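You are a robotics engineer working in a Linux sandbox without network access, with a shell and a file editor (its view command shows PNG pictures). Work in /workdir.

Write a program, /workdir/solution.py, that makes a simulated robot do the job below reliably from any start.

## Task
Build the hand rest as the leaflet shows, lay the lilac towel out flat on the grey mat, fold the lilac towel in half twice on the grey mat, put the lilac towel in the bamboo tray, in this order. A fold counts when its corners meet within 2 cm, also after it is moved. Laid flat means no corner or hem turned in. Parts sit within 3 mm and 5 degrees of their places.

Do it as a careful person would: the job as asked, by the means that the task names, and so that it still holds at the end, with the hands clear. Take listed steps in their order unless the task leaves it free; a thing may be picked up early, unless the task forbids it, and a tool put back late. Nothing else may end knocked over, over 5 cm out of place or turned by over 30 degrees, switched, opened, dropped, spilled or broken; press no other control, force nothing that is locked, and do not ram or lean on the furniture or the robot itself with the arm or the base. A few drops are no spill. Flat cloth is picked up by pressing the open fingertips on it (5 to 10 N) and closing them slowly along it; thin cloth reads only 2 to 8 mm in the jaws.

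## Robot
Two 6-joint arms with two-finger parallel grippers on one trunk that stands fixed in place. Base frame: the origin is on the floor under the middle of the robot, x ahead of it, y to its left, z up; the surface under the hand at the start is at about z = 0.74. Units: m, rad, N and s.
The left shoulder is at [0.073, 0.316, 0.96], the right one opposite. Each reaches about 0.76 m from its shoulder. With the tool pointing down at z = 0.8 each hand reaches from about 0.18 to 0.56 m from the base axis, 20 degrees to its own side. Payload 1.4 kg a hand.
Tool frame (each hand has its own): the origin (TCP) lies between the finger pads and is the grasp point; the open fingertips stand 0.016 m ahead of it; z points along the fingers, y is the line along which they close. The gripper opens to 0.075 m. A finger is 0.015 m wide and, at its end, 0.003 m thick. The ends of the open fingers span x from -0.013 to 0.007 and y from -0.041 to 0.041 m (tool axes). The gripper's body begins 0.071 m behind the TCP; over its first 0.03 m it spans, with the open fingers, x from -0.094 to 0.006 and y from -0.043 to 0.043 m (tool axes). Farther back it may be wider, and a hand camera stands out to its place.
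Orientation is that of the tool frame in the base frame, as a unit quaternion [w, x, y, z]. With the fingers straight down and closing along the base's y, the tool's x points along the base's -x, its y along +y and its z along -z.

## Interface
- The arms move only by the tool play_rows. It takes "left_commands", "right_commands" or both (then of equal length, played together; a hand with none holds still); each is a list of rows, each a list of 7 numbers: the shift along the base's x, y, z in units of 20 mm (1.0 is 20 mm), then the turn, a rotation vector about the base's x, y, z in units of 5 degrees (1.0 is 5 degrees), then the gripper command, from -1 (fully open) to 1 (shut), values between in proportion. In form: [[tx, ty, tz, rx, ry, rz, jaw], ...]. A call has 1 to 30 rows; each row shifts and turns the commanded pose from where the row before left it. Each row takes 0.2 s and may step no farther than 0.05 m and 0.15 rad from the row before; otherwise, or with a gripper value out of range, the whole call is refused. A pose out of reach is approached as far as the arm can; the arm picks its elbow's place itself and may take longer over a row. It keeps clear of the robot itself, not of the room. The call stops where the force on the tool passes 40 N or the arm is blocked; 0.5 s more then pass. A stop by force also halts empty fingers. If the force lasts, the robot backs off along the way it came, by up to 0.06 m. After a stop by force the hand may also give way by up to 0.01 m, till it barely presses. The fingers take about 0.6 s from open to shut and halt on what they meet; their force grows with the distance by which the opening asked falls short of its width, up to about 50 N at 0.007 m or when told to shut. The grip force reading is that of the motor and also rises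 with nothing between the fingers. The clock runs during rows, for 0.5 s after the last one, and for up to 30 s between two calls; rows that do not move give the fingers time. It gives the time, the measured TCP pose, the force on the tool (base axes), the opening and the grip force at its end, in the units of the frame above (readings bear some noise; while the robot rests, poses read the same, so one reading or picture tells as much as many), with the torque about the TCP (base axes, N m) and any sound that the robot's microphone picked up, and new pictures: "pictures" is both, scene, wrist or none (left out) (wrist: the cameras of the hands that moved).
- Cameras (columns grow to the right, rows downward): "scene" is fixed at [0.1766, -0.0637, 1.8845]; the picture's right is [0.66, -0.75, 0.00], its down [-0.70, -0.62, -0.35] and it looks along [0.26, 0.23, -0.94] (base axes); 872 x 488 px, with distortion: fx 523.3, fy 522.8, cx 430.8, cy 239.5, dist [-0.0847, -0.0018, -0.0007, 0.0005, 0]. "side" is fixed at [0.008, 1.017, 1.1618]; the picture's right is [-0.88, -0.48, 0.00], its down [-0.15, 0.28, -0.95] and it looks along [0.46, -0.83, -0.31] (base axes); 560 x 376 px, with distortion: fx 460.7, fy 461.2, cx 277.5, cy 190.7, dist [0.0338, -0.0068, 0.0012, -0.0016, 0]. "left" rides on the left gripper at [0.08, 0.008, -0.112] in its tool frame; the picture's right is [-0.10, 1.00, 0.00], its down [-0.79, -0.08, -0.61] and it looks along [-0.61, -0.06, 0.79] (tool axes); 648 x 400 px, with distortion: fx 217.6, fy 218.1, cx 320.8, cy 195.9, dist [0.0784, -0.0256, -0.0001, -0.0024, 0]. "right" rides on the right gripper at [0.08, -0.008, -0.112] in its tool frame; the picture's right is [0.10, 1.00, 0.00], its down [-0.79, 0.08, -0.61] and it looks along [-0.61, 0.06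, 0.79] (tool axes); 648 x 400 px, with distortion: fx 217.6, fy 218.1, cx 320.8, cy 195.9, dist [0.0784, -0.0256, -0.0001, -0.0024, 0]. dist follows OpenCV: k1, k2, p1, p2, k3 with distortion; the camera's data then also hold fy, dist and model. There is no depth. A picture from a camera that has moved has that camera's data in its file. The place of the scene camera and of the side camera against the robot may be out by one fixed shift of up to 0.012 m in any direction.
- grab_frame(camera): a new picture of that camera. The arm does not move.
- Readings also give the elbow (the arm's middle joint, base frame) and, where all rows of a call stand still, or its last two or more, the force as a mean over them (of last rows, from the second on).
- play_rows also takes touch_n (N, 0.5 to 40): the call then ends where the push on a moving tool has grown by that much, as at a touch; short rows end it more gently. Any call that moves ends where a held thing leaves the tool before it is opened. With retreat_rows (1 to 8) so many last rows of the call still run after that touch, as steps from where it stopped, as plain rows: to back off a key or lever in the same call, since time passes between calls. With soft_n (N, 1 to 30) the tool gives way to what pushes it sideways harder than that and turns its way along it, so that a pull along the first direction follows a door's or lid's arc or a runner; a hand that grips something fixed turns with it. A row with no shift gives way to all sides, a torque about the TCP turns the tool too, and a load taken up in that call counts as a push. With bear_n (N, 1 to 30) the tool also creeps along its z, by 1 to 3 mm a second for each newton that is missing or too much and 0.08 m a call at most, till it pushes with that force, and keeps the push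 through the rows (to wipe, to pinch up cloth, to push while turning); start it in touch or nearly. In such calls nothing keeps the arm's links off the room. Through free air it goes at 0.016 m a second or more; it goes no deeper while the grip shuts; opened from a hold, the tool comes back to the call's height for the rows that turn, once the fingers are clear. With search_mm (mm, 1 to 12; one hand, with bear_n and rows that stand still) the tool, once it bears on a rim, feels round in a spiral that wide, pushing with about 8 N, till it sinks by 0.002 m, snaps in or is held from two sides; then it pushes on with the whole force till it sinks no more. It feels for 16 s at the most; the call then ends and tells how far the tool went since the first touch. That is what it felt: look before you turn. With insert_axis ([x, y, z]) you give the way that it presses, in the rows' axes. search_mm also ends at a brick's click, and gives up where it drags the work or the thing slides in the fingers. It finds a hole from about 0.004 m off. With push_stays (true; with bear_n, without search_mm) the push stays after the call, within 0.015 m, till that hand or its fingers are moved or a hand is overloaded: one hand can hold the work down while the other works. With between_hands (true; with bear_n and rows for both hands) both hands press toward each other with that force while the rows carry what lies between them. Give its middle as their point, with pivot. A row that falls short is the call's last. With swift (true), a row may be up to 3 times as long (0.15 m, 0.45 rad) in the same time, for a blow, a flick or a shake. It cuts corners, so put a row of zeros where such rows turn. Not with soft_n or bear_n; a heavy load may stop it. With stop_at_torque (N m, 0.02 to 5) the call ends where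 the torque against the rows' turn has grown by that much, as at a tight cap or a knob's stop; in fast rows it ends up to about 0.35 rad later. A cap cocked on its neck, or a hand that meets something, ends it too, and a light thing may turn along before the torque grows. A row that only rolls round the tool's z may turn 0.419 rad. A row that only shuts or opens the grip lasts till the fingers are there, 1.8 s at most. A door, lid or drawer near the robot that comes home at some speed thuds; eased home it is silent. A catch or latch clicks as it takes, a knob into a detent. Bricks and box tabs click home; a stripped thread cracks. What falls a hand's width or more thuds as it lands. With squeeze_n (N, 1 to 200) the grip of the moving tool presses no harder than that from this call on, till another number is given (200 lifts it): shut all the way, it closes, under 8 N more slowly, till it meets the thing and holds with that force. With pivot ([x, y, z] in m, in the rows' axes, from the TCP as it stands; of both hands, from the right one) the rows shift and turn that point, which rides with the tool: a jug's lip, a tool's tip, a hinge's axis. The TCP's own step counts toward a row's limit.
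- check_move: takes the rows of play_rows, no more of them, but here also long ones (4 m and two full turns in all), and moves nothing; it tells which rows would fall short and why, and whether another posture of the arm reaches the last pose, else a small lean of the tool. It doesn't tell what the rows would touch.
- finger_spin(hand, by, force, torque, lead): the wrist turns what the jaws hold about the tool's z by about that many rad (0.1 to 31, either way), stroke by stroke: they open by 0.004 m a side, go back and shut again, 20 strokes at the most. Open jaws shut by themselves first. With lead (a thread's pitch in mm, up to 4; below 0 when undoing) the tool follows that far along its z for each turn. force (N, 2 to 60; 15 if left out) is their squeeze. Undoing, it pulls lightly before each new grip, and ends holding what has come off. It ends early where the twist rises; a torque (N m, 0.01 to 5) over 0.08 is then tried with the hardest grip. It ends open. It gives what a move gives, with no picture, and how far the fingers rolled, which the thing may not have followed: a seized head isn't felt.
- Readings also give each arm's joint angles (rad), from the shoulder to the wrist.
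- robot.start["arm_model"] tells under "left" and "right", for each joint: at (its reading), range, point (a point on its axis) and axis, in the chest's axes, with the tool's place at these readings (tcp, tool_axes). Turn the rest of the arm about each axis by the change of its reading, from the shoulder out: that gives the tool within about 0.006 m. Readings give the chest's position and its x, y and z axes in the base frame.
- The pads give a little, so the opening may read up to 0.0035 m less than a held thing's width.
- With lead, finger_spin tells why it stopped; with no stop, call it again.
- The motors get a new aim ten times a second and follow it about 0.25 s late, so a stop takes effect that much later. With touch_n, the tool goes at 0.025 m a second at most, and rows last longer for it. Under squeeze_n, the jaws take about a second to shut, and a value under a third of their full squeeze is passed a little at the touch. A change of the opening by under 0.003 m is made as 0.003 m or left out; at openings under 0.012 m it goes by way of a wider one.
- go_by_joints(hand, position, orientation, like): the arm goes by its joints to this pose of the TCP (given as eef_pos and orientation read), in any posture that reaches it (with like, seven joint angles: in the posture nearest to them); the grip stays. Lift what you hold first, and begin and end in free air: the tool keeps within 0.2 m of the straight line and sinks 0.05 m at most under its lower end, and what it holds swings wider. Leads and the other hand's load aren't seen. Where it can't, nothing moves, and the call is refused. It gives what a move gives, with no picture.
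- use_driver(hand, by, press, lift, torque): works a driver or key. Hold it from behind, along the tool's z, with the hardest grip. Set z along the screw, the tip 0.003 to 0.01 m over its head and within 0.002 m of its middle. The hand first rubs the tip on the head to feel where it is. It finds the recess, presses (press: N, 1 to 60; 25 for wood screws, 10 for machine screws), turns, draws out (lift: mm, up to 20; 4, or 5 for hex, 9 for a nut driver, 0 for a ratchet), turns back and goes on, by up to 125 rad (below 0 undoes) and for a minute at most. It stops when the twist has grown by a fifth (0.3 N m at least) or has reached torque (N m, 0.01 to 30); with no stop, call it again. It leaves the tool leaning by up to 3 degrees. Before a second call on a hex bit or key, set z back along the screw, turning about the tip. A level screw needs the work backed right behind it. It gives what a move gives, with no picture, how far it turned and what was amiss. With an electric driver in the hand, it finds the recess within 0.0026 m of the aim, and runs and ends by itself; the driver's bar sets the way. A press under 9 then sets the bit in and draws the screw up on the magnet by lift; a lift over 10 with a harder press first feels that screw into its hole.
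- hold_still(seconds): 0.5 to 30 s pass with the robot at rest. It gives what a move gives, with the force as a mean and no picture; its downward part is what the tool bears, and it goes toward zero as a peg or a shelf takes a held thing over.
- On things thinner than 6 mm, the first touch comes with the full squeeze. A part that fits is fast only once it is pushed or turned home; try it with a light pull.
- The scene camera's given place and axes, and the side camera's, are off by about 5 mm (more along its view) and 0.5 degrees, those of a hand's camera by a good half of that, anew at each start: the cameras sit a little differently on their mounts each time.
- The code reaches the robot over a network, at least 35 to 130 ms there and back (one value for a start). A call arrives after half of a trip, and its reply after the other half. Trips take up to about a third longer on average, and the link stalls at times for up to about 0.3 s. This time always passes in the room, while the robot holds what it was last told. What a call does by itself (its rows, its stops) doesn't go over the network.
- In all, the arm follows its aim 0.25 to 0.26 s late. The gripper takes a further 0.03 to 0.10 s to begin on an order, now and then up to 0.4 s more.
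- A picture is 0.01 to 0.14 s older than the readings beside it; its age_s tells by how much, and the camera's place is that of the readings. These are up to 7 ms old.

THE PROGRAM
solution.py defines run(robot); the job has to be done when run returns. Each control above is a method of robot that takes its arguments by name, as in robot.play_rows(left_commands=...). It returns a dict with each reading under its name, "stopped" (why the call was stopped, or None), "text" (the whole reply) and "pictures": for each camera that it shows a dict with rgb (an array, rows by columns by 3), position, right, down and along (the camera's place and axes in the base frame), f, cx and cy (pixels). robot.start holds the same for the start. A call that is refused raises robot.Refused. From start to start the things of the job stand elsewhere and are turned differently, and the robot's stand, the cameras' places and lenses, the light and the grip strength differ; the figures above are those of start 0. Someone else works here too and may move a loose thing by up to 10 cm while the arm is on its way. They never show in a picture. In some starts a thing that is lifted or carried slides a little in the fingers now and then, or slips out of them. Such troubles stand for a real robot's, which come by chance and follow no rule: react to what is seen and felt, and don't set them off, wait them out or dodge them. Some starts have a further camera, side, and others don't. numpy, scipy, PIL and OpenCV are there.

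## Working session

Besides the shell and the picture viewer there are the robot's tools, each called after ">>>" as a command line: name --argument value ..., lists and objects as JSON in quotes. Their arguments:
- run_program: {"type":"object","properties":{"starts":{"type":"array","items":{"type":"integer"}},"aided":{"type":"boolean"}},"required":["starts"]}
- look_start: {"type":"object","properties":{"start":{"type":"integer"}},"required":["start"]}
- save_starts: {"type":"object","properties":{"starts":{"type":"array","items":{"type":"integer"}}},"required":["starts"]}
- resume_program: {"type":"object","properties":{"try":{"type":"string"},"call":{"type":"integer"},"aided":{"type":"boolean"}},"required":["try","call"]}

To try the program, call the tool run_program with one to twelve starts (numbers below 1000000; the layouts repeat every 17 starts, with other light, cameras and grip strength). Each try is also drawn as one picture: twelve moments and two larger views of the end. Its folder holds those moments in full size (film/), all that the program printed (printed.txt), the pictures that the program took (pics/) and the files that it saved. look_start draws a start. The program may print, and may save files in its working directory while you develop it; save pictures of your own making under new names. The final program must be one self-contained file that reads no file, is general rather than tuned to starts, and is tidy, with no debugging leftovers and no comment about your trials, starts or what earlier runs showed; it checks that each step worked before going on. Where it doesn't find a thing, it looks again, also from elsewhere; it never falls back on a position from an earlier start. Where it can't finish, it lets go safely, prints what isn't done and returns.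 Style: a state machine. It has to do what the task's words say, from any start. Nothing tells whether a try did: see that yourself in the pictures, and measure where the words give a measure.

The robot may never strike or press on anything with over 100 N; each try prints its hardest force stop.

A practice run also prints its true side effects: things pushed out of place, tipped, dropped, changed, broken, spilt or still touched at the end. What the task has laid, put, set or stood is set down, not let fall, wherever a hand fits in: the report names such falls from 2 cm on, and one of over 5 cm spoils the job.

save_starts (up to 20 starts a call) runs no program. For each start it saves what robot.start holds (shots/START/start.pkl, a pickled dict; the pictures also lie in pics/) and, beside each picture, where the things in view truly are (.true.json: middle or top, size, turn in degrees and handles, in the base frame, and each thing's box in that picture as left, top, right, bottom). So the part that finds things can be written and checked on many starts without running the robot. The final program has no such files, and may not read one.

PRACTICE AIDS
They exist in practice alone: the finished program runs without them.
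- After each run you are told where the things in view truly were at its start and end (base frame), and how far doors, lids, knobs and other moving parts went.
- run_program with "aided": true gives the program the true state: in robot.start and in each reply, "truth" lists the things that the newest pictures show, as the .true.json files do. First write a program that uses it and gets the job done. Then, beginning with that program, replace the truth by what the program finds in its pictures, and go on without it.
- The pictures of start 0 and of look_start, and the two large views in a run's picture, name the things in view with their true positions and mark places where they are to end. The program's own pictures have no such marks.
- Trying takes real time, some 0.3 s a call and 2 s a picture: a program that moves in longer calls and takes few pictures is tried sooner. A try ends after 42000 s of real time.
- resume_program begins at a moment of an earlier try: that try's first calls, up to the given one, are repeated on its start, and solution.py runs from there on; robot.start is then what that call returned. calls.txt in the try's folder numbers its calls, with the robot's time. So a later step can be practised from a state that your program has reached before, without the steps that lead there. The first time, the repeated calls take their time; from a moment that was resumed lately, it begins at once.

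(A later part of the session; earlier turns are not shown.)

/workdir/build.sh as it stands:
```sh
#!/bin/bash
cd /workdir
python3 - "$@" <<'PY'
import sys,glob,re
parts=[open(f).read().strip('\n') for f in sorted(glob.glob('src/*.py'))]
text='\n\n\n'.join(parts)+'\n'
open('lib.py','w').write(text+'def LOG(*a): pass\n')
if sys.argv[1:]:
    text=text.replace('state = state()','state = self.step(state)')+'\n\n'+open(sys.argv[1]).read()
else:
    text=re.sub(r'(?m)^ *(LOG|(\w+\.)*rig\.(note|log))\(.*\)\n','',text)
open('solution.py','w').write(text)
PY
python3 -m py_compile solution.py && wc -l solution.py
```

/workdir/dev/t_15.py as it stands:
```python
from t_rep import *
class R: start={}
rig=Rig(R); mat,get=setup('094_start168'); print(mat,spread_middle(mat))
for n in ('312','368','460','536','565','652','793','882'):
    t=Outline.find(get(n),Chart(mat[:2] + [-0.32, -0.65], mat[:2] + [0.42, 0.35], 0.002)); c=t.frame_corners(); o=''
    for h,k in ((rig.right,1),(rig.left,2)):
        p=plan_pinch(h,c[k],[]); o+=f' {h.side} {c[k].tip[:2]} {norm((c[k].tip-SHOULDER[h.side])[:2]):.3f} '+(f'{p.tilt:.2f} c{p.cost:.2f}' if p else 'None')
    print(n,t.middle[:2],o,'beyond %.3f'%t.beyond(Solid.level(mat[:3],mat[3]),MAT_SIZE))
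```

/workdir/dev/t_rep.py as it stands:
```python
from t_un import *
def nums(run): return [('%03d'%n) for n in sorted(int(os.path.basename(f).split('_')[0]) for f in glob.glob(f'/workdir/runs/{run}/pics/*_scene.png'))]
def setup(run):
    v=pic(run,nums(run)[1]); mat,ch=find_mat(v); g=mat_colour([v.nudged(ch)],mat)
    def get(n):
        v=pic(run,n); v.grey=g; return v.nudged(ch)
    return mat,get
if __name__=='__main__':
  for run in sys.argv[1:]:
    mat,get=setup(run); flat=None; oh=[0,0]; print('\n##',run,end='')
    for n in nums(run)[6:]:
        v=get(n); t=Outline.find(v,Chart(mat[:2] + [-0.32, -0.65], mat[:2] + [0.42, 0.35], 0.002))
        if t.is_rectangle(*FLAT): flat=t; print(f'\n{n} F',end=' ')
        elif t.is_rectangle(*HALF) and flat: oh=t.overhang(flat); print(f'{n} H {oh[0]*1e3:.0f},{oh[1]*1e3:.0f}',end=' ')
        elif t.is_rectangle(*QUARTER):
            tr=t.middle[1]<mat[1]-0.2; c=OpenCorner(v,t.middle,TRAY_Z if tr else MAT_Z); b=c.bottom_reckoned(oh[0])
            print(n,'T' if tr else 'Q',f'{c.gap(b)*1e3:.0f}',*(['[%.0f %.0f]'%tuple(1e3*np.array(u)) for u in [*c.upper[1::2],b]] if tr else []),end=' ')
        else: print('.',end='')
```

```bash
cd /workdir && cat src/00_head.py src/60_towel.py src/65_towel_steps.py
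```

```text
"""Builds the hand rest, spreads the towel on the mat, folds it twice and lays it in the tray."""

import collections
import contextlib
import functools
import itertools

import cv2
import numpy as np
from scipy import ndimage
from scipy.spatial.transform import Rotation

# Sizes of the things (m).
TABLE_Z = 0.740
MAT_Z = 0.741
MAT_SIZE = (0.400, 0.380)
TOWEL = 0.292
CLOTH_Z = 0.745
FOOT = np.array([0.190, 0.070, 0.018])
HOLES = np.array([[-0.07, 0.0, 0.009], [0.0, 0.0, 0.009], [0.07, 0.0, 0.009]])
HOLE_RADIUS, HOLE_DEPTH = 0.0115, 0.0105
POST = np.array([0.022, 0.022, 0.065])
POST_RADIUS, POST_LENGTH, POST_BEVEL = 0.0102, 0.065, 0.0003
CUSHION, SOCKET_DEPTH = np.array([0.204, 0.056, 0.040]), 0.011
PAD, PAD_ROUNDING = np.array([0.2035, 0.057, 0.022]), 0.0098
REST_HEIGHT = FOOT[2] - HOLE_DEPTH + POST_LENGTH - SOCKET_DEPTH + CUSHION[2]
TRAY, TRAY_WALL, TRAY_Z = np.array([0.210, 0.210, 0.024]), 0.005, 0.745

# The robot (m, rad).
SIDES = ("left", "right")
SIGN = {"left": 1.0, "right": -1.0}
SHOULDER = {side: np.array([0.06, 0.3 * SIGN[side], 0.96]) for side in SIDES}
SHOULDER_OFFSET, UPPER_ARM, FOREARM, FOREARM_BEND, WRIST = 0.02, 0.264, 0.2523, 0.2402, 0.0741
WRIST_TO_TCP = np.array([0.0442, 0.0, 0.1662])
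JOINT_LOW = np.array([-2.5, -1.53, 0.04, -1.535, -1.53, -2.055])
JOINT_HIGH = np.array([2.5, 2.05, 2.83, 1.535, 1.53, 2.055])
STAND = np.array([0.174, 0.46, 0.87])
PARK = np.array([0.13, 0.58, 0.98])
TRAVEL_Z = 0.90
OPEN = 0.075
TIP = 0.016
X, Y, UP = np.eye(3)
BOX_CORNERS = np.array(list(itertools.product((-0.5, 0.5), repeat=3)))


class Trouble(Exception):
    """A step did not work out."""


# What the fits raise where a picture shows too little to work with.
UNREADABLE = (ArithmeticError, LookupError, ValueError, cv2.error)
# ---------------------------------------------------------------------------------------------
# Pinching cloth
# ---------------------------------------------------------------------------------------------

# The inner fingertip stands on the cloth at the point; the outer one begins a width away, lower by the step.
# Where inward is zero, both close evenly on the point.
Pinch = collections.namedtuple("Pinch", "cost hand point inward width step yaw tilt")

PINCH_DEPTHS = (0.024, 0.030, 0.036)
PRESS = 7.0


def pinch_pose(pinch, opening, height=0.0):
    lean = turn(np.arcsin(min(0.74, pinch.step / (opening + 0.003))) * np.cross(pinch.inward, UP))
    return tip_pose(pinch.point + height * UP - lean @ pinch.inward * opening / 2,
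                    lean @ tool_axes(pinch.yaw, pinch.tilt))


def shut_to(pinch):
    """The opening down to which the fingers slide along the table before they grip."""
    return 0.005 + 0.6 * pinch.step


def key_poses(pinch):
    return [pinch_pose(pinch, *at) for at in ((pinch.width, 0.0), (shut_to(pinch), 0.0), (pinch.width, 0.05))]


def is_reached(pinch):
    return all(pinch.hand.reaches(*pose) for pose in key_poses(pinch))


def is_clear(pinch, boxes):
    return all(clearance(pose.points(hand_shape(pinch.width)), boxes) > 0.006 for pose in key_poses(pinch))


def plan_pinch(hand, edge, boxes, depth=PINCH_DEPTHS[0], step=0.002, askew=0.6, cost=lambda pinch: 0.0):
    """The best way to stand one finger so deep inside an edge or corner and the other just outside, or None."""
    point, width = at_height(edge.tip + depth * edge.inward, MAT_Z + step), depth + 0.008 + step / 2
    radial, pinches = azimuth(hand.side, point), []
    for half, off in itertools.product((-1, 1), np.linspace(-askew, askew, 1 + 2 * round(askew / 0.075))):
        inward = turn(off * UP) @ edge.inward
        roll = wrap(heading(inward) + half * np.pi / 2 - radial)
        for tilt in np.arange(0, 0.7, 0.05) if abs(roll) < 1.95 else []:
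            awkward = tilt + 1.5 * abs(off) + 0.05 * abs(roll)
            pinch = Pinch(awkward, hand, point, inward, width, step, radial + roll, tilt)
            if is_reached(pinch):
                if is_clear(pinch, boxes):
                    pinches.append(pinch._replace(cost=pinch.cost + cost(pinch)))
                break
    return min(pinches, key=lambda pinch: pinch.cost, default=None)


def stand_over(rig, places, height=0.1):
    """Takes each open hand to where its camera looks down on a point, with the given yaw."""
    routes = {}
    for hand, (point, yaw) in places.items():
        hand.opening = OPEN
        tips = at_height(point, MAT_Z + height)
        tips -= 0.1 * np.clip(hand.least_tilt(tips, tool_axes(yaw)), 0.0, 0.6) * bearing(azimuth(hand.side, tips))
        pose = hand.route([tips], [tool_axes(yaw)])[0]
        is_near = norm((hand.fingertips - point)[:2]) < 0.33 and hand.position[2] < TRAVEL_Z + 0.02
        routes[hand.side] = [pose] if is_near else hand.way_to(*pose)
    if rig.follow(routes):
        raise Trouble("a hand did not get over the towel")


def closing_rows(pinch):
    """Rows that slide the outer fingertip along the table up to the inner one, ever more slowly."""
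    openings = shut_to(pinch) + (min(pinch.width, pinch.hand.width) - shut_to(pinch)) * np.linspace(1, 0, 11) ** 1.4
    poses = [pinch.hand.read_for(*pinch_pose(pinch, opening)) for opening in openings]
    return [row_for(after[0] - before[0], turn_between(before[1], after[1]), opening)
            for before, after, opening in zip(poses, poses[1:], openings[1:])]


def pinch_up(rig, pinches, least=0.001, squeeze=200):
    """Presses the inner fingertips on the cloth, slides the outer ones slowly up to them, grips and lifts a little.

    Jaws that read less than the least have not got enough cloth, and open again."""
    for pinch in pinches:
        pinch.hand.opening = pinch.width
    if rig.follow({p.hand.side: [pinch_pose(p, p.width, 0.045), pinch_pose(p, p.width, 0.02)] for p in pinches}):
        raise Trouble("a hand did not get down to the towel")
    for pinch in pinches:
        pinch.hand.move(*pinch_pose(pinch, pinch.width, MAT_Z + pinch.step - 0.014 - pinch.point[2]), touch_n=4)
    LOG("touch", *[p.hand.fingertips for p in pinches])
    rig.play({p.hand.side: [row_for(0 * X, 0 * X, p.width)] * 2 for p in pinches}, bear_n=PRESS, squeeze_n=squeeze)
    LOG("bear", *[p.hand.fingertips for p in pinches])
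    for _ in range(3):
        stopped = rig.play({p.hand.side: closing_rows(p) for p in pinches}, bear_n=PRESS)
        if "left the tool" not in (stopped or "") or min(p.hand.width for p in pinches) < 0.016:
            break
    for pinch in pinches:
        pinch.hand.opening = 0.0
    rig.play({p.hand.side: [row_for(0 * X, 0 * X, 0.0)] * 2 for p in pinches})
    LOG("shut", *[p.hand.fingertips for p in pinches])
    rig.follow({p.hand.side: [p.hand.pose.raised(0.015)] for p in pinches}, speed=0.05)
    rig.note("pinched")
    for pinch in pinches:
        if pinch.hand.width < least:
            pinch.hand.move(*pinch.hand.pose.raised(-0.01))
            let_go(rig, {pinch.hand: -pinch.inward})


def carry(rig, ways, speed=0.15):
    """Moves the fingertips of each hand through its points, with its orientations there, and checks the hold.

    The last leg is a call of its own, which takes up what the soft joints have left over."""
    routes = {hand: hand.route(*way) for hand, way in ways.items()}
    for legs in (slice(0, -1), slice(-1, None)):
        stopped = rig.follow({hand.side: route[legs] for hand, route in routes.items()}, speed=speed)
        if "left the tool" in (stopped or "") or not all(hand.holds for hand in ways):
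            raise Trouble("the towel slipped out of the fingers")
        if stopped and any(norm(hand.position - route[legs][-1].middle) > 0.025 for hand, route in routes.items()):
            raise Trouble("a hand with the towel was stopped on its way")
    LOG("off", *[hand.fingertips - way[0][-1] for hand, way in ways.items()])


def let_go(rig, outward, sweep=0.0, opening=0.036):
    """Opens the outer fingers while the inner ones stay, then draws the hands outward by the sweep, and up."""
    for hand in outward:
        hand.opening = opening
    rig.play({hand.side: [row_for(0.004 * away, 0 * X, width) for width in np.linspace(0.012, opening, 4)]
              for hand, away in outward.items()})
    rig.follow({hand.side: [Solid(hand.position + sweep * away + rise * UP, hand.axes) for rise in (0.004, 0.06)]
                for hand, away in outward.items()}, speed=0.12)


def put_cloth_down(rig, middle):
    """Lays whatever cloth the hands still hold down across this place on the mat, and lets go."""
    holding = [hand for hand in rig.hands.values() if hand.holds and hand.fingertips[2] > MAT_Z + 0.05]
    if holding:
        start = np.mean([hand.fingertips for hand in holding], 0)
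        shift = at_height(middle - 0.12 * X, MAT_Z + 0.02) - start
        with contextlib.suppress(Trouble):
            carry(rig, {hand: upright(hand, hand.fingertips + np.linspace(0 * X, shift, 7)[1:], tool_yaw(hand.axes))
                        for hand in holding})
    for hand in rig.hands.values():
        if hand.opening == 0.0:
            hand.grip(0.04, rows=3)


def close_look(hand, corner, z=CLOTH_Z):
    """The corner as the hand's own camera sees it from above."""
    outline = Outline.find(hand.look(), Chart.around(corner.tip, 0.075, 0.001), z)
    if outline is None:
        raise Trouble("the towel is not where it was")
    near = [found for found in outline.corners(0.035)
            if norm(found.tip - corner.tip) < 0.03 and found.inward @ corner.inward > 0.5]
    if not near and corner.score > 0.5:
        raise Trouble("a corner of the towel is not where it was")
    seen = max(near, key=lambda found: found.score * np.exp(-norm(found.tip - corner.tip) / 0.02),
               default=outline.outermost(corner.inward, corner.tip))
    LOG("look", hand.side, seen.tip, seen.tip - corner.tip, seen.score)
    return seen


def plan_corners(corners, boxes, depth=PINCH_DEPTHS[0], earlier=None):
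    """A pinch for each hand's corner that keeps it off the other hand and near its earlier yaw; None if none."""
    def cost(pinch):
        camera = pinch.point - 0.11 * bearing(pinch.yaw)
        crowding = sum(5 * max(0.0, 0.22 - norm((camera - corner.tip)[:2]))
                       for hand, corner in corners.items() if hand is not pinch.hand)
        return crowding + (2.0 * (abs(wrap(pinch.yaw - earlier[pinch.hand].yaw)) > 0.9) if earlier else 0.0)

    pinches = {hand: plan_pinch(hand, corner, boxes, depth, cost=cost) for hand, corner in corners.items()}
    return None if None in pinches.values() else pinches


def take_corners(rig, corners, boxes):
    """Pinches each hand's corner by its tip, a little deeper each time that it misses; gives the pinches."""
    corners, pinches = dict(corners), plan_corners(corners, boxes)
    for depth in PINCH_DEPTHS if pinches else []:
        free = [hand for hand in corners if not hand.holds]
        stand_over(rig, {hand: (pinches[hand].point, pinches[hand].yaw) for hand in free})
        for hand in free:
            corners[hand] = close_look(hand, corners[hand])
        closer = plan_corners(corners, boxes, depth, pinches)
        for hand in free:
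            point = at_height(corners[hand].tip + depth * corners[hand].inward, pinches[hand].point[2])
            pinches[hand] = closer[hand] if closer else pinches[hand]._replace(point=point, width=depth + 0.009)
        pinch_up(rig, [pinches[hand] for hand in free])
        if all(hand.holds for hand in corners):
            return pinches
    raise Trouble("a corner of the towel could not be pinched")


def upright(hand, points, yaws):
    """The points, and orientations with the fingers down at these yaws or as near to them as the arm gets."""
    orientations = []
    for point, yaw in zip(points, np.broadcast_to(yaws, len(points))):
        radial = azimuth(hand.side, point)
        choices = [tool_axes(radial + roll) for roll in np.linspace(np.clip(yaw - radial, -1.8, 1.8), 0.0, 12)]
        reached = (axes for axes in choices if -0.1 < hand.least_tilt(point, axes) < np.inf)
        orientations.append(next(reached, choices[-1]))
    return points, orientations


def arch(start, end, rise):
    """Points from one place over to another; they come down gently, so that cloth stays taut behind the hand."""
    shares = np.array([0.05, 0.15, 0.3, 0.45, 0.6, 0.75, 0.88, 1.0])[:, None]
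    heights = np.array([0.3, 0.7, 1.0, 0.95, 0.72, 0.42, 0.18, 0.0])[:, None]
    return start + shares * (end - start) + rise * heights * UP


def hem_yaw(pinch, hem, goal_hem, goal_inward):
    """The yaw that has the pinched corner lying untwisted when its hem and inside point the new ways."""
    tab = bearing(pinch.yaw) * np.sign(bearing(pinch.yaw) @ hem)
    goal_tab = np.cross(UP, goal_inward) * np.sign(np.cross(UP, goal_inward) @ goal_hem)
    return (pinch.yaw + wrap(heading(goal_hem) - heading(hem))
            + wrap(heading(goal_tab) - heading(goal_hem)) - wrap(heading(tab) - heading(hem)))
# ---------------------------------------------------------------------------------------------
# Spreading, folding and putting away
# ---------------------------------------------------------------------------------------------

# The towel's outline when flat, folded once and folded twice: depth, width, and how far it may be off.
FLAT, HALF, QUARTER = (0.296, 0.296, 0.014), (0.151, 0.302, 0.022), (0.153, 0.155, 0.024)
FOLD_GAP = 0.02

# Where the fingertips end the folds, ahead and to the left of what they fold onto: the near left corner, the near
# right corner and then the left edge. The right corner is laid a little inward, as the upper layer goes round the
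# inside of the second fold and comes out the farther for it.
FOLD_AIMS = np.array([[0.004, -0.005], [0.007, 0.029], [0.004, -0.016]])


def spread_middle(mat):
    """Where on the mat the flat towel is best reached by both hands."""
    return placed([np.clip(0.43 - mat[0], -0.035, -0.005), np.clip(-0.02 - mat[1], -0.022, 0.008), 0.0], mat)


def off_arm(point, hand, place):
    """How far a point is, seen from above, from the arm whose hand is at the place."""
    arm, point = (place - SHOULDER[hand.side])[:2], (point - SHOULDER[hand.side])[:2]
    return norm(point - np.clip(point @ arm / (arm @ arm), 0, 1) * arm)


def best_hem(rig, towel, boxes, freshness):
    """The two corners, one for each hand, that most likely have one hem between them: score, corners and length."""
    pairs, best = [], (0.0, None, 0.0)
    for first, second in itertools.permutations(towel.tips(), 2):
        right, left = sorted((first, second), key=lambda corner: corner.tip[1])
        length, across = towel.between(first, second), left.tip - right.tip
        room = min(off_arm(left.tip, rig.right, right.tip), off_arm(right.tip, rig.left, left.tip))
        if 0.24 < length < 0.36 and room > 0.2 and across[1] > 0.3 * norm(across):
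            score = first.score * second.score * freshness(first, second) / (1 + ((length - 0.28) / 0.04) ** 2)
            pairs.append((score, {rig.left: left, rig.right: right}, length))
    for score, corners, length in sorted(pairs, key=lambda pair: -pair[0]):
        pinches = score > best[0] and plan_corners(corners, boxes)
        if pinches:
            score /= 1 + sum(pinch.cost for pinch in pinches.values()) / 2
            best = max(best, (score, corners, length), key=lambda pair: pair[0])
    return best


def hang_and_lay(rig, corners, length, boxes, middle):
    """Lifts the towel by two corners till it hangs free, and lays it down toward the robot round the middle."""
    pinches = take_corners(rig, corners, boxes)
    left, right = rig.left.fingertips, rig.right.fingertips
    start = np.r_[(left + right) / 2 + 0.04 * UP, heading(left - right), norm(left - right)]
    span, near = np.clip(length + 0.015, 0.27, TOWEL) - 0.028, middle[0] - TOWEL / 2 + 0.014
    top = np.array([near + TOWEL + 0.05, middle[1], MAT_Z + TOWEL + 0.025, np.pi / 2, span])
    low = np.array([near + 0.03, middle[1], MAT_Z + 0.03, np.pi / 2, span])
    rise = np.linspace(start, top, 8)
    rise[:, 2] = start[2] + (top[2] - start[2]) * np.sin(np.linspace(0, np.pi / 2, 8))
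    way = np.vstack([rise, np.linspace(top, low, 9)[1:], low - [0.03, 0, 0.025, 0, 0]])
    up, down, outward = {}, {}, {}
    for hand, pinch in pinches.items():
        sign = SIGN[hand.side]
        points = np.array([step[:3] + sign * step[4] / 2 * bearing(step[3]) for step in way])
        outward[hand] = unit(sign * Y - X)
        last = hem_yaw(pinch, sign * unit(right - left), -sign * Y, -outward[hand])
        hanging = last + sign * np.pi / 4
        yaws = np.r_[np.linspace(pinch.yaw, hanging, 8), np.linspace(hanging, last, 9)]
        yaws = sign * np.minimum(sign * yaws, max(0.7, sign * pinch.yaw))
        up[hand], down[hand] = upright(hand, points[:8], yaws[:8]), upright(hand, points[8:], yaws[8:])
    carry(rig, up, speed=0.18)
    rig.note("hang")
    carry(rig, down)
    rig.note("laid")
    let_go(rig, outward, 0.014)


def runway(hand, mat, boxes):
    """The two ends of the stretch, from before the tray across the mat, along which a hand pulls the towel open."""
    start = placed([-0.09, -0.48, 0.0], mat)
    direction = unit(placed([0.02, 0.0, 0.0], mat) - start)
    within = [point for point in start + np.arange(0, 0.69, 0.015)[:, None] * direction
              if hand.least_tilt(point, tool_axes(azimuth(hand.side, point))) < 0.75]
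    clear = [point for point in within if clearance(point[None] + 0.02 * UP, boxes) > 0.07]
    if len(clear) < 2:
        raise Trouble("there is no room to pull the towel open")
    return clear[0], clear[-1]


def best_lead(hand, towel, goal, boxes, freshness):
    """The corner by which the hand best pulls the towel to the goal; None if it reaches none."""
    choices = []
    for corner in towel.tips():
        pinch = plan_pinch(hand, corner, boxes)
        leading = 0.6 + 0.4 * unit(corner.tip - towel.middle) @ unit(goal - towel.middle)
        if pinch:
            choices.append((corner.score * freshness(corner) * leading / (1 + pinch.cost), corner))
    return max(choices, key=lambda choice: choice[0], default=(0.0, None))[1]


def take_top_layer(rig, towel, near, boxes):
    """Pinches up a ridge of the uppermost cloth with both fingers, about there and rather with the right hand."""
    pinches = []
    for point, hand in itertools.product(towel.points[::12], rig.hands.values()):
        spot = point + 0.045 * unit(towel.middle - point)
        across = bearing(azimuth(hand.side, spot) + np.pi / 2)
        pinch = plan_pinch(hand, Corner(spot - 0.02 * across, across, np.pi, 0.0, 0), boxes, 0.02, 0.0, 0.0)
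        if pinch:
            cost = pinch.cost + 10 * norm(point - near) + 5 * (hand is rig.left)
            pinches.append(pinch._replace(cost=cost, point=pinch.point + 0.025 * UP, inward=0 * X, width=0.04))
    if not pinches:
        raise Trouble("the towel is out of reach")
    pinch = min(pinches, key=lambda pinch: pinch.cost)
    stand_over(rig, {pinch.hand: (pinch.point, pinch.yaw)})
    pinch_up(rig, [pinch])
    if not pinch.hand.holds:
        raise Trouble("the towel could not be pinched")
    return pinch._replace(inward=unit(at_height(towel.middle - pinch.point, 0.0)))


def pull_open(rig, pinch, start, goal):
    """Pulls the pinched cloth across the table to the goal, so that the rest trails behind it and opens.

    Where the goal is too near for that, the towel is first lifted till it hangs, and taken to the start."""
    hand = pinch.hand
    here, steps = hand.fingertips, np.linspace(0, 1, 9)[:, None]
    if norm(goal - here) < 0.25 or (here - start) @ unit(goal - start) > 0.3 or here[0] > goal[0]:
        top = start + 0.38 * UP
        rise = np.vstack([np.linspace(here, at_height(here, top[2] - 0.1), 4)[1:], top])
        carry(rig, {hand: upright(hand, rise, pinch.yaw)})
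        here = start + 0.3 * unit(goal - start)
        points = np.vstack([np.linspace(top, here + 0.06 * UP, 5)[1:-1],
                            np.linspace(here + 0.06 * UP, goal + 0.03 * UP, 5)])
    else:
        points = here + steps * (goal - here) + (0.03 + 0.04 * np.sin(np.pi * steps)) * UP
    points = np.vstack([points, goal + 0.006 * UP])
    swing = wrap(heading(here - goal) - heading(pinch.inward))
    way = upright(hand, points, pinch.yaw + swing * np.minimum(1, np.linspace(0, 2, len(points))))
    carry(rig, {hand: way})
    rig.note("dragged")
    let_go(rig, {hand: turn((tool_yaw(way[1][-1]) - pinch.yaw) * UP) @ -pinch.inward}, 0.014)


def fold_once(rig, towel, boxes, aims):
    """Folds the far hem onto the near one, with a hand at each corner."""
    near_right, far_right, far_left, near_left = towel.frame_corners()
    targets = {rig.left: near_left, rig.right: near_right}
    stand_over(rig, {hand: (corner.tip + 0.03 * X, SIGN[hand.side] * 0.6) for hand, corner in targets.items()})
    targets = {hand: close_look(hand, corner) for hand, corner in targets.items()}
    across = unit(targets[rig.left].tip - targets[rig.right].tip)
    ways, outward = {}, {}
    for hand, pinch in take_corners(rig, {rig.left: far_left, rig.right: far_right}, boxes).items():
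        hem = -SIGN[hand.side] * across
        inward = unit(hem + np.cross(across, UP))
        aim = aims[SIDES.index(hand.side)] @ [np.cross(across, UP), across]
        end = at_height(targets[hand].tip + aim, MAT_Z + 0.015)
        turns = np.linspace(hem_yaw(pinch, hem, hem, inward), pinch.yaw, 12)
        has_room = hand is rig.left or end[0] > 0.295
        yaw = next((yaw for yaw in turns if has_room and abs(hand.least_tilt(end, tool_axes(yaw))) < 0.35), pinch.yaw)
        points = arch(hand.fingertips - 0.01 * UP, end, 0.085)
        ways[hand] = upright(hand, points, np.linspace(pinch.yaw, yaw, len(points)))
        outward[hand] = -inward
    carry(rig, ways, speed=0.12)
    rig.note("folded")
    let_go(rig, outward)


def edge_between(first, second):
    """The middle of the edge from one corner anticlockwise to the next."""
    return Corner((first.tip + second.tip) / 2, np.cross(UP, unit(second.tip - first.tip)), np.pi, 1.0, 0)


def look_at_edge(hand, edge, z):
    """The middle of the folded towel's short edge as the hand's own camera sees it."""
    stand_over(hand.rig, {hand: (edge.tip, 0.0)}, 0.14)
    outline = Outline.find(hand.look(), Chart.around(edge.tip, 0.13, 0.001), z)
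    seen = outline and outline.edge_near(edge, TOWEL / 2)
    if not seen:
        raise Trouble("an edge of the towel is not where it was")
    LOG("edge", hand.side, seen.tip, seen.tip - edge.tip, seen.inward)
    return seen


def fold_again(rig, towel, boxes, aim):
    """Folds the right edge of the doubled towel onto its left edge, with one hand at the middle of that edge."""
    near_right, far_right, far_left, near_left = towel.frame_corners()
    edge, target = edge_between(near_right, far_right), edge_between(far_left, near_left)

    def plan(hand, edge, deeper=0.0):
        edge = edge._replace(tip=edge.tip + 0.01 * np.cross(UP, edge.inward))
        return plan_pinch(hand, edge, boxes + [robot_stand()], 0.028 + deeper, 0.005 + deeper / 3, 0.0,
                          lambda pinch: 2 * abs(wrap(pinch.yaw)))

    def cost(hand):
        pinch, end = plan(hand, edge), target.tip + 0.03 * (target.inward + UP)
        is_tight = plan(hand, edge._replace(tip=edge.tip - 0.01 * (X + edge.inward))) is None
        return pinch.cost + 1.5 * abs(hand.least_tilt(end, tool_axes(0.0))) + is_tight if pinch else np.inf

    hand = min(rig.hands.values(), key=cost)
    target = look_at_edge(hand, target, 0.749)
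    for deeper in (0.0, 0.005, 0.01):
        seen = look_at_edge(hand, edge, 0.749)
        pinch = plan(hand, seen, deeper)
        if pinch is None:
            raise Trouble("the doubled towel's edge is out of reach")
        pinch_up(rig, [pinch], 0.0036)
        if hand.holds:
            break
    else:
        raise Trouble("both layers of the doubled towel could not be pinched")
    along, spin = np.cross(UP, target.inward), wrap(heading(-target.inward) - heading(pinch.inward))
    short = 7 * (np.clip(hand.width, 0.0038, 0.005) - 0.0042) - aim[1]
    end = target.tip + short * target.inward + ((hand.fingertips - seen.tip) @ along + aim[0]) * along
    end = at_height(end, MAT_Z + 0.025)
    end -= 0.023 * at_height(hand.route([end], [tool_axes(pinch.yaw + spin)])[0].axes[:, 2], 0.0)
    points = arch(hand.fingertips - 0.01 * UP, end, 0.08)
    carry(rig, {hand: (points, [tool_axes(pinch.yaw + spin * share, pinch.tilt * (1 - share))
                                for share in np.linspace(0, 1, len(points))])}, speed=0.12)
    rig.note("folded")
    let_go(rig, {hand: -target.inward})


def better_aims(aims, overhang, outermost, bottom):
    """The aims for the next try, moved a little against where the layers' corners have come to lie this time."""
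    misses = np.array([[overhang - 0.009, -outermost[1] / 2 - 0.005],
                       [0.005 - outermost[0], -outermost[1] - 0.011],
                       [bottom[0] - 0.003, -bottom[1]]])
    return np.clip(aims + np.clip(misses / 4, -0.003, 0.003), FOLD_AIMS - 0.008, FOLD_AIMS + 0.008)


def take_closed_corner(hand, towel, boxes):
    """Pinches the corner of the folded towel where both folds meet, which holds every layer."""
    corner = towel.frame_corners()[1]._replace(score=0.0)
    for depth, least in ((0.028, 0.0036), (0.034, 0.0036), (0.040, 0.002)):
        pinch = plan_pinch(hand, corner, boxes, depth, 0.012, 0.45)
        if pinch:
            stand_over(hand.rig, {hand: (pinch.point, pinch.yaw)})
            pinch = plan_pinch(hand, close_look(hand, corner, 0.756), boxes, depth, 0.012, 0.45)
        if pinch:
            pinch_up(hand.rig, [pinch], least)
        if hand.holds:
            return pinch
    raise Trouble("the folded towel's closed corner could not be pinched")


def way_into(tray):
    """Points along the tray's diagonal, from before its near left corner over the rim to its far right one."""
    diagonal = Solid.level(at_height(tray.middle, MAT_Z), tray.yaw - np.pi / 4)
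    return diagonal.points(np.array([[-0.21, -0.015, 0.035], [-0.17, -0.012, 0.045], [-0.1, -0.005, 0.055],
                                     [-0.05, 0.0, 0.055], [0.0, 0.0, 0.045], [0.045, 0.002, 0.04],
                                     [0.08, 0.004, 0.03]]))


def put_in_tray(rig, towel, tray, boxes):
    """Draws the folded towel by its closed corner, so that the layers trail evenly, over the rim into the tray."""
    hand = rig.right
    pinch = take_closed_corner(hand, towel, boxes)
    points = way_into(tray)
    points = np.vstack([np.linspace(hand.fingertips + 0.01 * UP, points[0], 4)[:-1], points])
    for part in (points[:6], points[6:]):
        carry(rig, {hand: upright(hand, part, pinch.yaw)}, speed=0.08)
    rig.note("down")
    let_go(rig, {hand: 0 * X})


def look_from_low(hand, corner):
    """A picture from the open hand just before a corner, leant back so that its camera sees under the layers."""
    hand.opening, yaw = OPEN, heading(corner.ahead) - 0.2
    hand.travel(*hand.route([at_height(corner.top - 0.035 * bearing(yaw), MAT_Z + 0.05)], [tool_axes(yaw, 0.45)])[0])
    return hand.look()
```

```bash
cd /workdir && cat src/90_job.py; cd dev && timeout 500 python3 t_15.py
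```

```text
# ---------------------------------------------------------------------------------------------
# The job
# ---------------------------------------------------------------------------------------------

class Job:
    """The state machine: each state is a method that does one step and gives the next state.

    After every step, and after every trouble, a survey finds out from a new picture how things stand."""

    MOST_TRIES = collections.defaultdict(lambda: 36, find_the_mat=4, calibrate_arms=3, survey_parts=32,
                                         survey_towel=280, spread_towel=100, pull_towel=70, unfold_towel=50)
    MOST_REFOLDS = 17
    GOALS = ("build the hand rest", "lay the towel out flat", "fold the towel once", "fold the towel again",
             "put the towel in the tray")

    def __init__(self, robot):
        self.robot, self.rig = robot, Rig(robot)
        self.tries, self.failures, self.done = collections.Counter(), collections.Counter(), 0
        self.mat = self.bench = self.plan = self.tray = None
        self.view = self.towel = self.flat = self.overhang = None
        self.uncalibrated, self.cushion_pressed = list(self.rig.hands.values()), False
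        self.folds, self.aims, self.pulled, self.tried_places = 0, FOLD_AIMS, False, []

    def run(self):
        state = self.find_the_mat
        while state:
            name = state.__name__
            self.tries[name] += 1
            if self.tries[name] > self.MOST_TRIES[name]:
                break
            try:
                state = state()
                self.failures[name] = 0
            except (Trouble, self.robot.Refused, *UNREADABLE) as trouble:
                print("%s: %s" % (name.replace("_", " "), trouble))
                self.failures[name] += 1
                state = self.recover
        if state:
            self.let_go_safely()
            print("Not done: " + ", ".join(self.GOALS[self.done:]))

    def let_go_safely(self):
        with contextlib.suppress(Trouble, self.robot.Refused):
            if self.done:
                put_cloth_down(self.rig, spread_middle(self.mat))
            self.rig.park()

    def recover(self):
        self.tries["recover"] = 0
        self.let_go_safely()
        if self.uncalibrated:
            return self.calibrate_arms if self.mat is not None else self.find_the_mat
        return self.survey_towel if self.done else self.survey_parts

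    # Getting ready

    def find_the_mat(self):
        self.rig.park()
        view = self.rig.grab("scene")
        found = find_mat(view)
        if found is None:
            raise Trouble("the mat does not show")
        self.mat, self.rig.scene_change = found
        self.rig.greys["scene"] = mat_colour([view.nudged(self.rig.scene_change)], self.mat)
        return self.calibrate_arms

    def calibrate_arms(self):
        self.uncalibrated = [hand for hand in self.uncalibrated if not calibrate(hand, self.mat)]
        if self.uncalibrated and self.tries["calibrate_arms"] < self.MOST_TRIES["calibrate_arms"]:
            return self.calibrate_arms
        self.uncalibrated = []
        return self.survey_parts

    # The hand rest

    def survey_parts(self):
        hand = self.rig.left
        self.rig.park()
        self.bench = bench = Bench(self.rig.scene(), self.mat, self.bench)
        if bench.topped and self.cushion_pressed:
            self.done = 1
            return self.survey_towel
        self.cushion_pressed = False
        if bench.foot is None or bench.cushion is None or not (bench.posts or all(bench.filled)):
            raise Trouble("not all parts of the hand rest show")
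        if bench.topped:
            return self.move_cushion_aside
        if not any(bench.filled) and self.tries["move_cushion_aside"] + self.tries["place_foot"] < 5:
            if cushion_is_in_the_way(hand, bench):
                return self.move_cushion_aside
            self.plan = plan_foot(hand, bench)
            if self.plan:
                return self.place_foot
        if all(bench.filled):
            return self.straighten_posts if self.failures["fit_cushion"] else self.fit_cushion
        return self.fit_post if stands(self.next_post) else self.stand_post

    @property
    def next_post(self):
        """The loose post nearest to the foot, but rather one that has not been tried where it is."""
        return min(self.bench.posts, key=lambda post: norm(post.middle - self.bench.foot.middle)
                   + sum(norm(post.middle - place) < 0.015 for place in self.tried_places) // 2)

    def move_cushion_aside(self):
        shelve_cushion(self.rig.left, self.bench)
        return self.survey_parts

    def place_foot(self):
        move_foot(self.rig.left, self.plan)
        return self.survey_parts

    def stand_post(self):
        post = self.next_post
        self.tried_places.append(post.middle)
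        stand_post_up(self.rig.left, self.bench, post)
        return self.survey_parts

    def fit_post(self):
        post = self.next_post
        self.tried_places.append(post.middle)
        fit_one_post(self.rig.left, self.bench, post)
        return self.survey_parts

    def straighten_posts(self):
        self.failures.clear()
        for post in self.bench.seated():
            straighten(self.rig.left, self.bench.foot, post)
        return self.survey_parts

    def fit_cushion(self):
        fit_the_cushion(self.rig.left, self.bench)
        self.cushion_pressed, self.tried_places = True, []
        return self.survey_parts

    # The towel

    @property
    def boxes(self):
        return self.bench.obstacles() + rim_of(self.tray) + [drop_before(self.mat)]

    def survey_towel(self):
        self.rig.park()
        self.view = view = self.rig.scene()
        self.tray = find_tray(view, self.mat) or self.tray
        table = Chart(self.mat[:2] + [-0.32, -0.65], self.mat[:2] + [0.42, 0.35], 0.002)
        self.towel = towel = Outline.find(view, table)
        if towel is None or self.tray is None:
            raise Trouble("the towel or the tray does not show")
        if self.folds == 2 and norm((towel.middle - self.tray.middle)[:2]) < 0.05:
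            return self.check_tray
        if any(self.failures[step] >= 3 for step in ("first_fold", "second_fold", "put_away")):
            self.failures.clear()
            return self.fold_anew
        on_mat = towel.beyond(Solid.level(self.mat[:3], self.mat[3]), MAT_SIZE) < (0.008 if self.folds else 0.0)
        for folds, shape, state in ((2, QUARTER, self.check_second_fold), (1, HALF, self.check_first_fold),
                                    (0, FLAT, self.first_fold)):
            if folds <= self.folds and on_mat and towel.is_rectangle(*shape):
                self.folds, self.done = folds, 2 + folds
                return state
        was_folded, self.folds, self.done = self.folds and towel.area < 0.6 * TOWEL ** 2, 0, 1
        return self.unfold_towel if was_folded else self.spread_towel

    def freshness(self, *corners):
        """Less for corners at places where the towel was tried before and has stayed."""
        return 0.3 ** sum(norm(corner.tip - place) < 0.012 for corner in corners for place in self.tried_places)

    def spread_towel(self):
        """Hangs the towel by a hem where one shows; else pulls it open and hangs it by any two places in turn."""
        score, corners, length = best_hem(self.rig, self.towel, self.boxes, self.freshness)
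        LOG("pair", score, length, *[c.tip for c in (corners or {}).values()])
        is_promising = score >= 0.04 and self.towel.area >= 0.4 * TOWEL ** 2
        if not (is_promising or self.pulled and score >= 0.001):
            return self.pull_towel
        self.tried_places += [corner.tip for corner in corners.values()]
        self.pulled = False
        hang_and_lay(self.rig, corners, length, self.boxes, spread_middle(self.mat))
        return self.survey_towel

    def pull_towel(self):
        hand = self.rig.right
        start, goal = runway(hand, self.mat, self.boxes)
        corner = best_lead(hand, self.towel, goal, self.boxes, self.freshness)
        if corner is None:
            return self.unfold_towel
        LOG("drag", hand.side, corner.tip, corner.score, goal)
        self.tried_places.append(corner.tip)
        pull_open(self.rig, take_corners(self.rig, {hand: corner}, self.boxes)[hand], start, goal)
        self.pulled = True
        return self.survey_towel

    def unfold_towel(self):
        pinch = take_top_layer(self.rig, self.towel, self.towel.outermost(unit(X - Y)).tip, self.boxes)
        LOG("ridge", pinch.hand.side, pinch.point)
        pull_open(self.rig, pinch, *runway(pinch.hand, self.mat, self.boxes))
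        self.pulled = True
        return self.survey_towel

    def first_fold(self):
        self.folds, self.flat, self.overhang = 1, self.towel, None
        fold_once(self.rig, self.towel, self.boxes, self.aims[:2])
        return self.survey_towel

    @property
    def may_fold_anew(self):
        return self.tries["fold_anew"] < self.MOST_REFOLDS

    def fold_anew(self):
        self.folds, self.done, self.tried_places = 0, 1, []
        return self.unfold_towel

    def check_first_fold(self):
        self.overhang = self.overhang or self.towel.overhang(self.flat)
        LOG("overhang", np.array(self.overhang))
        return self.fold_anew if max(self.overhang) > FOLD_GAP and self.may_fold_anew else self.second_fold

    def second_fold(self):
        self.folds = 2
        fold_again(self.rig, self.towel, self.boxes, self.aims[2])
        return self.survey_towel

    def check_second_fold(self):
        """Sorts out a fold that is plainly off; the close check follows in the tray, where a hand has room to look."""
        corner = OpenCorner(self.view, self.towel.middle, MAT_Z)
        bottom = corner.bottom_reckoned(self.overhang[0])
        LOG("gap", corner.gap(bottom))
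        if corner.gap(bottom) < FOLD_GAP + 0.008 or not self.may_fold_anew:
            return self.put_away
        self.aims = (self.aims + better_aims(self.aims, self.overhang[0], corner.upper[-1], bottom)) / 2
        LOG("aims", self.aims - FOLD_AIMS)
        return self.fold_anew

    def put_away(self):
        put_in_tray(self.rig, self.towel, self.tray, self.boxes)
        return self.survey_towel

    def check_tray(self):
        """Asks for a margin that covers the error of measuring, and for less of it as the tries run out."""
        if self.towel.beyond(self.tray, TRAY) < 0.0 and self.towel.is_rectangle(*QUARTER):
            corner, bottom = OpenCorner(self.view, self.towel.middle, TRAY_Z), None
            with contextlib.suppress(Trouble):
                bottom = corner.bottom_seen(look_from_low(self.rig.right, corner))
            self.rig.park()
            margin = (0.0033 if bottom else 0.005) * ramp(self.MOST_REFOLDS - self.tries["fold_anew"], 3, 9)
            bottom = bottom or corner.bottom_reckoned(self.overhang[0])
            LOG("gap", corner.gap(bottom), margin)
            if corner.gap(bottom) < FOLD_GAP - margin:
                return None
            self.aims = better_aims(self.aims, self.overhang[0], corner.upper[-1], bottom)
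            LOG("aims", self.aims - FOLD_AIMS)
        if self.may_fold_anew:
            return self.fold_anew
        print("Not done: the towel does not lie in the tray with its corners within 2 cm")
        return None


def run(robot):
    Job(robot).run()
[ 0.518  0.154  0.741 -0.   ] [0.483 0.132 0.741]
312 [0.502 0.142]  right [0.658 0.   ] 0.669 None left [0.641 0.298] 0.581 0.65 c0.68 beyond -0.024
368 [0.5   0.129]  right [ 0.65 -0.02] 0.653 None left [0.645 0.276] 0.586 0.65 c0.68 beyond -0.016
460 [0.493 0.128]  right [ 0.644 -0.022] 0.646 0.65 c1.22 left [0.642 0.277] 0.582 0.65 c0.69 beyond -0.014
536 [0.489 0.151]  right [0.656 0.019] 0.676 None left [0.62  0.308] 0.560 0.50 c0.53 beyond -0.005
565 [0.486 0.154]  right [0.652 0.017] 0.672 None left [0.614 0.307] 0.554 0.50 c0.53 beyond -0.006
652 [0.485 0.121]  right [ 0.625 -0.03 ] 0.626 0.65 c0.66 left [0.639 0.263] 0.580 0.65 c0.69 beyond -0.006
793 [0.499 0.14 ]  right [0.654 0.   ] 0.665 None left [0.638 0.295] 0.578 0.60 c0.63 beyond -0.022
882 [0.494 0.133]  right [ 0.649 -0.017] 0.653 None left [0.636 0.281] 0.576 0.60 c0.63 beyond -0.018
```

```bash
cd /workdir && sed -i 's/for tilt in np.arange(0, 0.7, 0.05) if abs(roll) < 1.95/for tilt in np.arange(0, 1.0, 0.05) if abs(roll) < 1.95/' src/60_towel.py && ./build.sh && cd dev && timeout 500 python3 t_15.py; grep -n "def tool_axes" -A16 ../src/*.py; grep -n "def tip_pose" -A8 ../src/*.py; grep -n "def hand_shape" -A22 ../src/*.py
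```

```text
2483 solution.py
[ 0.518  0.154  0.741 -0.   ] [0.483 0.132 0.741]
312 [0.502 0.142]  right [0.658 0.   ] 0.669 0.90 c0.92 left [0.641 0.298] 0.581 0.65 c0.68 beyond -0.024
368 [0.5   0.129]  right [ 0.65 -0.02] 0.653 0.80 c0.82 left [0.645 0.276] 0.586 0.65 c0.68 beyond -0.016
460 [0.493 0.128]  right [ 0.644 -0.022] 0.646 0.75 c0.77 left [0.642 0.277] 0.582 0.65 c0.69 beyond -0.014
536 [0.489 0.151]  right [0.656 0.019] 0.676 0.95 c0.97 left [0.62  0.308] 0.560 0.50 c0.53 beyond -0.005
565 [0.486 0.154]  right [0.652 0.017] 0.672 0.90 c0.92 left [0.614 0.307] 0.554 0.50 c0.53 beyond -0.006
652 [0.485 0.121]  right [ 0.625 -0.03 ] 0.626 0.65 c0.66 left [0.639 0.263] 0.580 0.65 c0.69 beyond -0.006
793 [0.499 0.14 ]  right [0.654 0.   ] 0.665 0.85 c0.87 left [0.638 0.295] 0.578 0.60 c0.63 beyond -0.022
882 [0.494 0.133]  right [ 0.649 -0.017] 0.653 0.80 c0.82 left [0.636 0.281] 0.576 0.60 c0.63 beyond -0.018
../src/10_geom.py:85:def tool_axes(yaw, tilt=0.0, toward=None):
../src/10_geom.py-86-    """Fingers down with the camera looking along yaw, then leant by tilt in the heading toward."""
../src/10_geom.py-87-    toward = yaw if toward is None else toward
../src/10_geom.py-88-    return turn(-tilt * bearing(toward + np.pi / 2)) @ turn(yaw * UP) @ turn(np.pi * Y)
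../src/10_geom.py-89-
../src/10_geom.py-90-
../src/10_geom.py-91-def tool_yaw(axes):
../src/10_geom.py-92-    return wrap(heading(axes[:, 1]) - np.pi / 2)
../src/10_geom.py-93-
../src/10_geom.py-94-
../src/10_geom.py-95-def arm_frames(side, q):
../src/10_geom.py-96-    """A point on each joint's axis, the axes, and the tool's orientation."""
../src/10_geom.py-97-    base = turn(q[0] * UP)
../src/10_geom.py-98-    shoulder = SHOULDER[side] + SHOULDER_OFFSET * base[:, 0]
../src/10_geom.py-99-    elbow = shoulder + UPPER_ARM * base @ turn(q[1] * Y)[:, 2]
../src/10_geom.py-100-    pitch = elbow + FOREARM * base @ turn((q[1] + q[2] - FOREARM_BEND) * Y)[:, 2]
../src/10_geom.py-101-    hand = base @ turn((q[1] + q[2] + q[3]) * Y)
../src/30_rig.py:38:def tip_pose(point, axes):
../src/30_rig.py-39-    """The tool pose that has the fingertips at the point."""
../src/30_rig.py-40-    return Solid(point - TIP * axes[:, 2], axes)
../src/30_rig.py-41-
../src/30_rig.py-42-
../src/30_rig.py-43-def read_pose(reply, side):
../src/30_rig.py-44-    w, x, y, z = reply[side + "_orientation"]
../src/30_rig.py-45-    return np.array(reply[side + "_eef_pos"], float), Rotation.from_quat([x, y, z, w]).as_matrix()
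../src/30_rig.py-46-
../src/30_rig.py:27:def hand_shape(opening):
../src/30_rig.py-28-    """Points on the outside of the fingers, the gripper's body and the camera (tool frame)."""
../src/30_rig.py-29-    fingers = [[x, side * (opening / 2 + out * (0.003 + 0.022 * up)), TIP - 0.085 * up]
../src/30_rig.py-30-               for up in np.linspace(0, 1, 7) for x in np.linspace(-0.011 - 0.058 * up, 0.007, 2 + round(4 * up))
../src/30_rig.py-31-               for side in (-1, 1) for out in (0, 1)]
../src/30_rig.py-32-    rail = itertools.product(np.linspace(-0.094, 0.006, 6), np.linspace(-0.065, 0.065, 7), [-0.071])
../src/30_rig.py-33-    body = itertools.product((-0.094, -0.044, 0.006), np.linspace(-0.05, 0.05, 5), (-0.1, -0.13, -0.16))
../src/30_rig.py-34-    camera = itertools.product((0.065, 0.098), (-0.02, 0.02), (-0.1, -0.125))
../src/30_rig.py-35-    return np.vstack([fingers, list(rail), list(body), list(camera)])
../src/30_rig.py-36-
../src/30_rig.py-37-
../src/30_rig.py-38-def tip_pose(point, axes):
../src/30_rig.py-39-    """The tool pose that has the fingertips at the point."""
../src/30_rig.py-40-    return Solid(point - TIP * axes[:, 2], axes)
../src/30_rig.py-41-
../src/30_rig.py-42-
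../src/30_rig.py-43-def read_pose(reply, side):
../src/30_rig.py-44-    w, x, y, z = reply[side + "_orientation"]
../src/30_rig.py-45-    return np.array(reply[side + "_eef_pos"], float), Rotation.from_quat([x, y, z, w]).as_matrix()
../src/30_rig.py-46-
../src/30_rig.py-47-
../src/30_rig.py-48-class Posture:
../src/30_rig.py-49-    """A tool pose as the motors read it; tells where things on the hand truly are."""
```

```bash
cd /workdir && cat runs/094_start168/printed.txt | head -50; ls runs | tail -30
```

```text
unfold towel: the towel could not be pinched
first fold: a corner of the towel could not be pinched
first fold: a corner of the towel could not be pinched
first fold: a corner of the towel could not be pinched
unfold towel: the towel could not be pinched
first fold: a corner of the towel could not be pinched
first fold: a corner of the towel could not be pinched
first fold: a corner of the towel could not be pinched
first fold: a corner of the towel could not be pinched
first fold: a corner of the towel could not be pinched
first fold: a corner of the towel could not be pinched
093_start136
093_start151
093_start153
094_start160
094_start161
094_start162
094_start163
094_start164
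094_start165
094_start166
094_start167
094_start168
094_start169
094_start170
094_start171
095_start166
096_start165
097_start165
098_start164
098_start165
098_start166
098_start170
099_start164
100_start166
101_start164
102_start166
103_start164
104_start164
105_start166
106_start164
```

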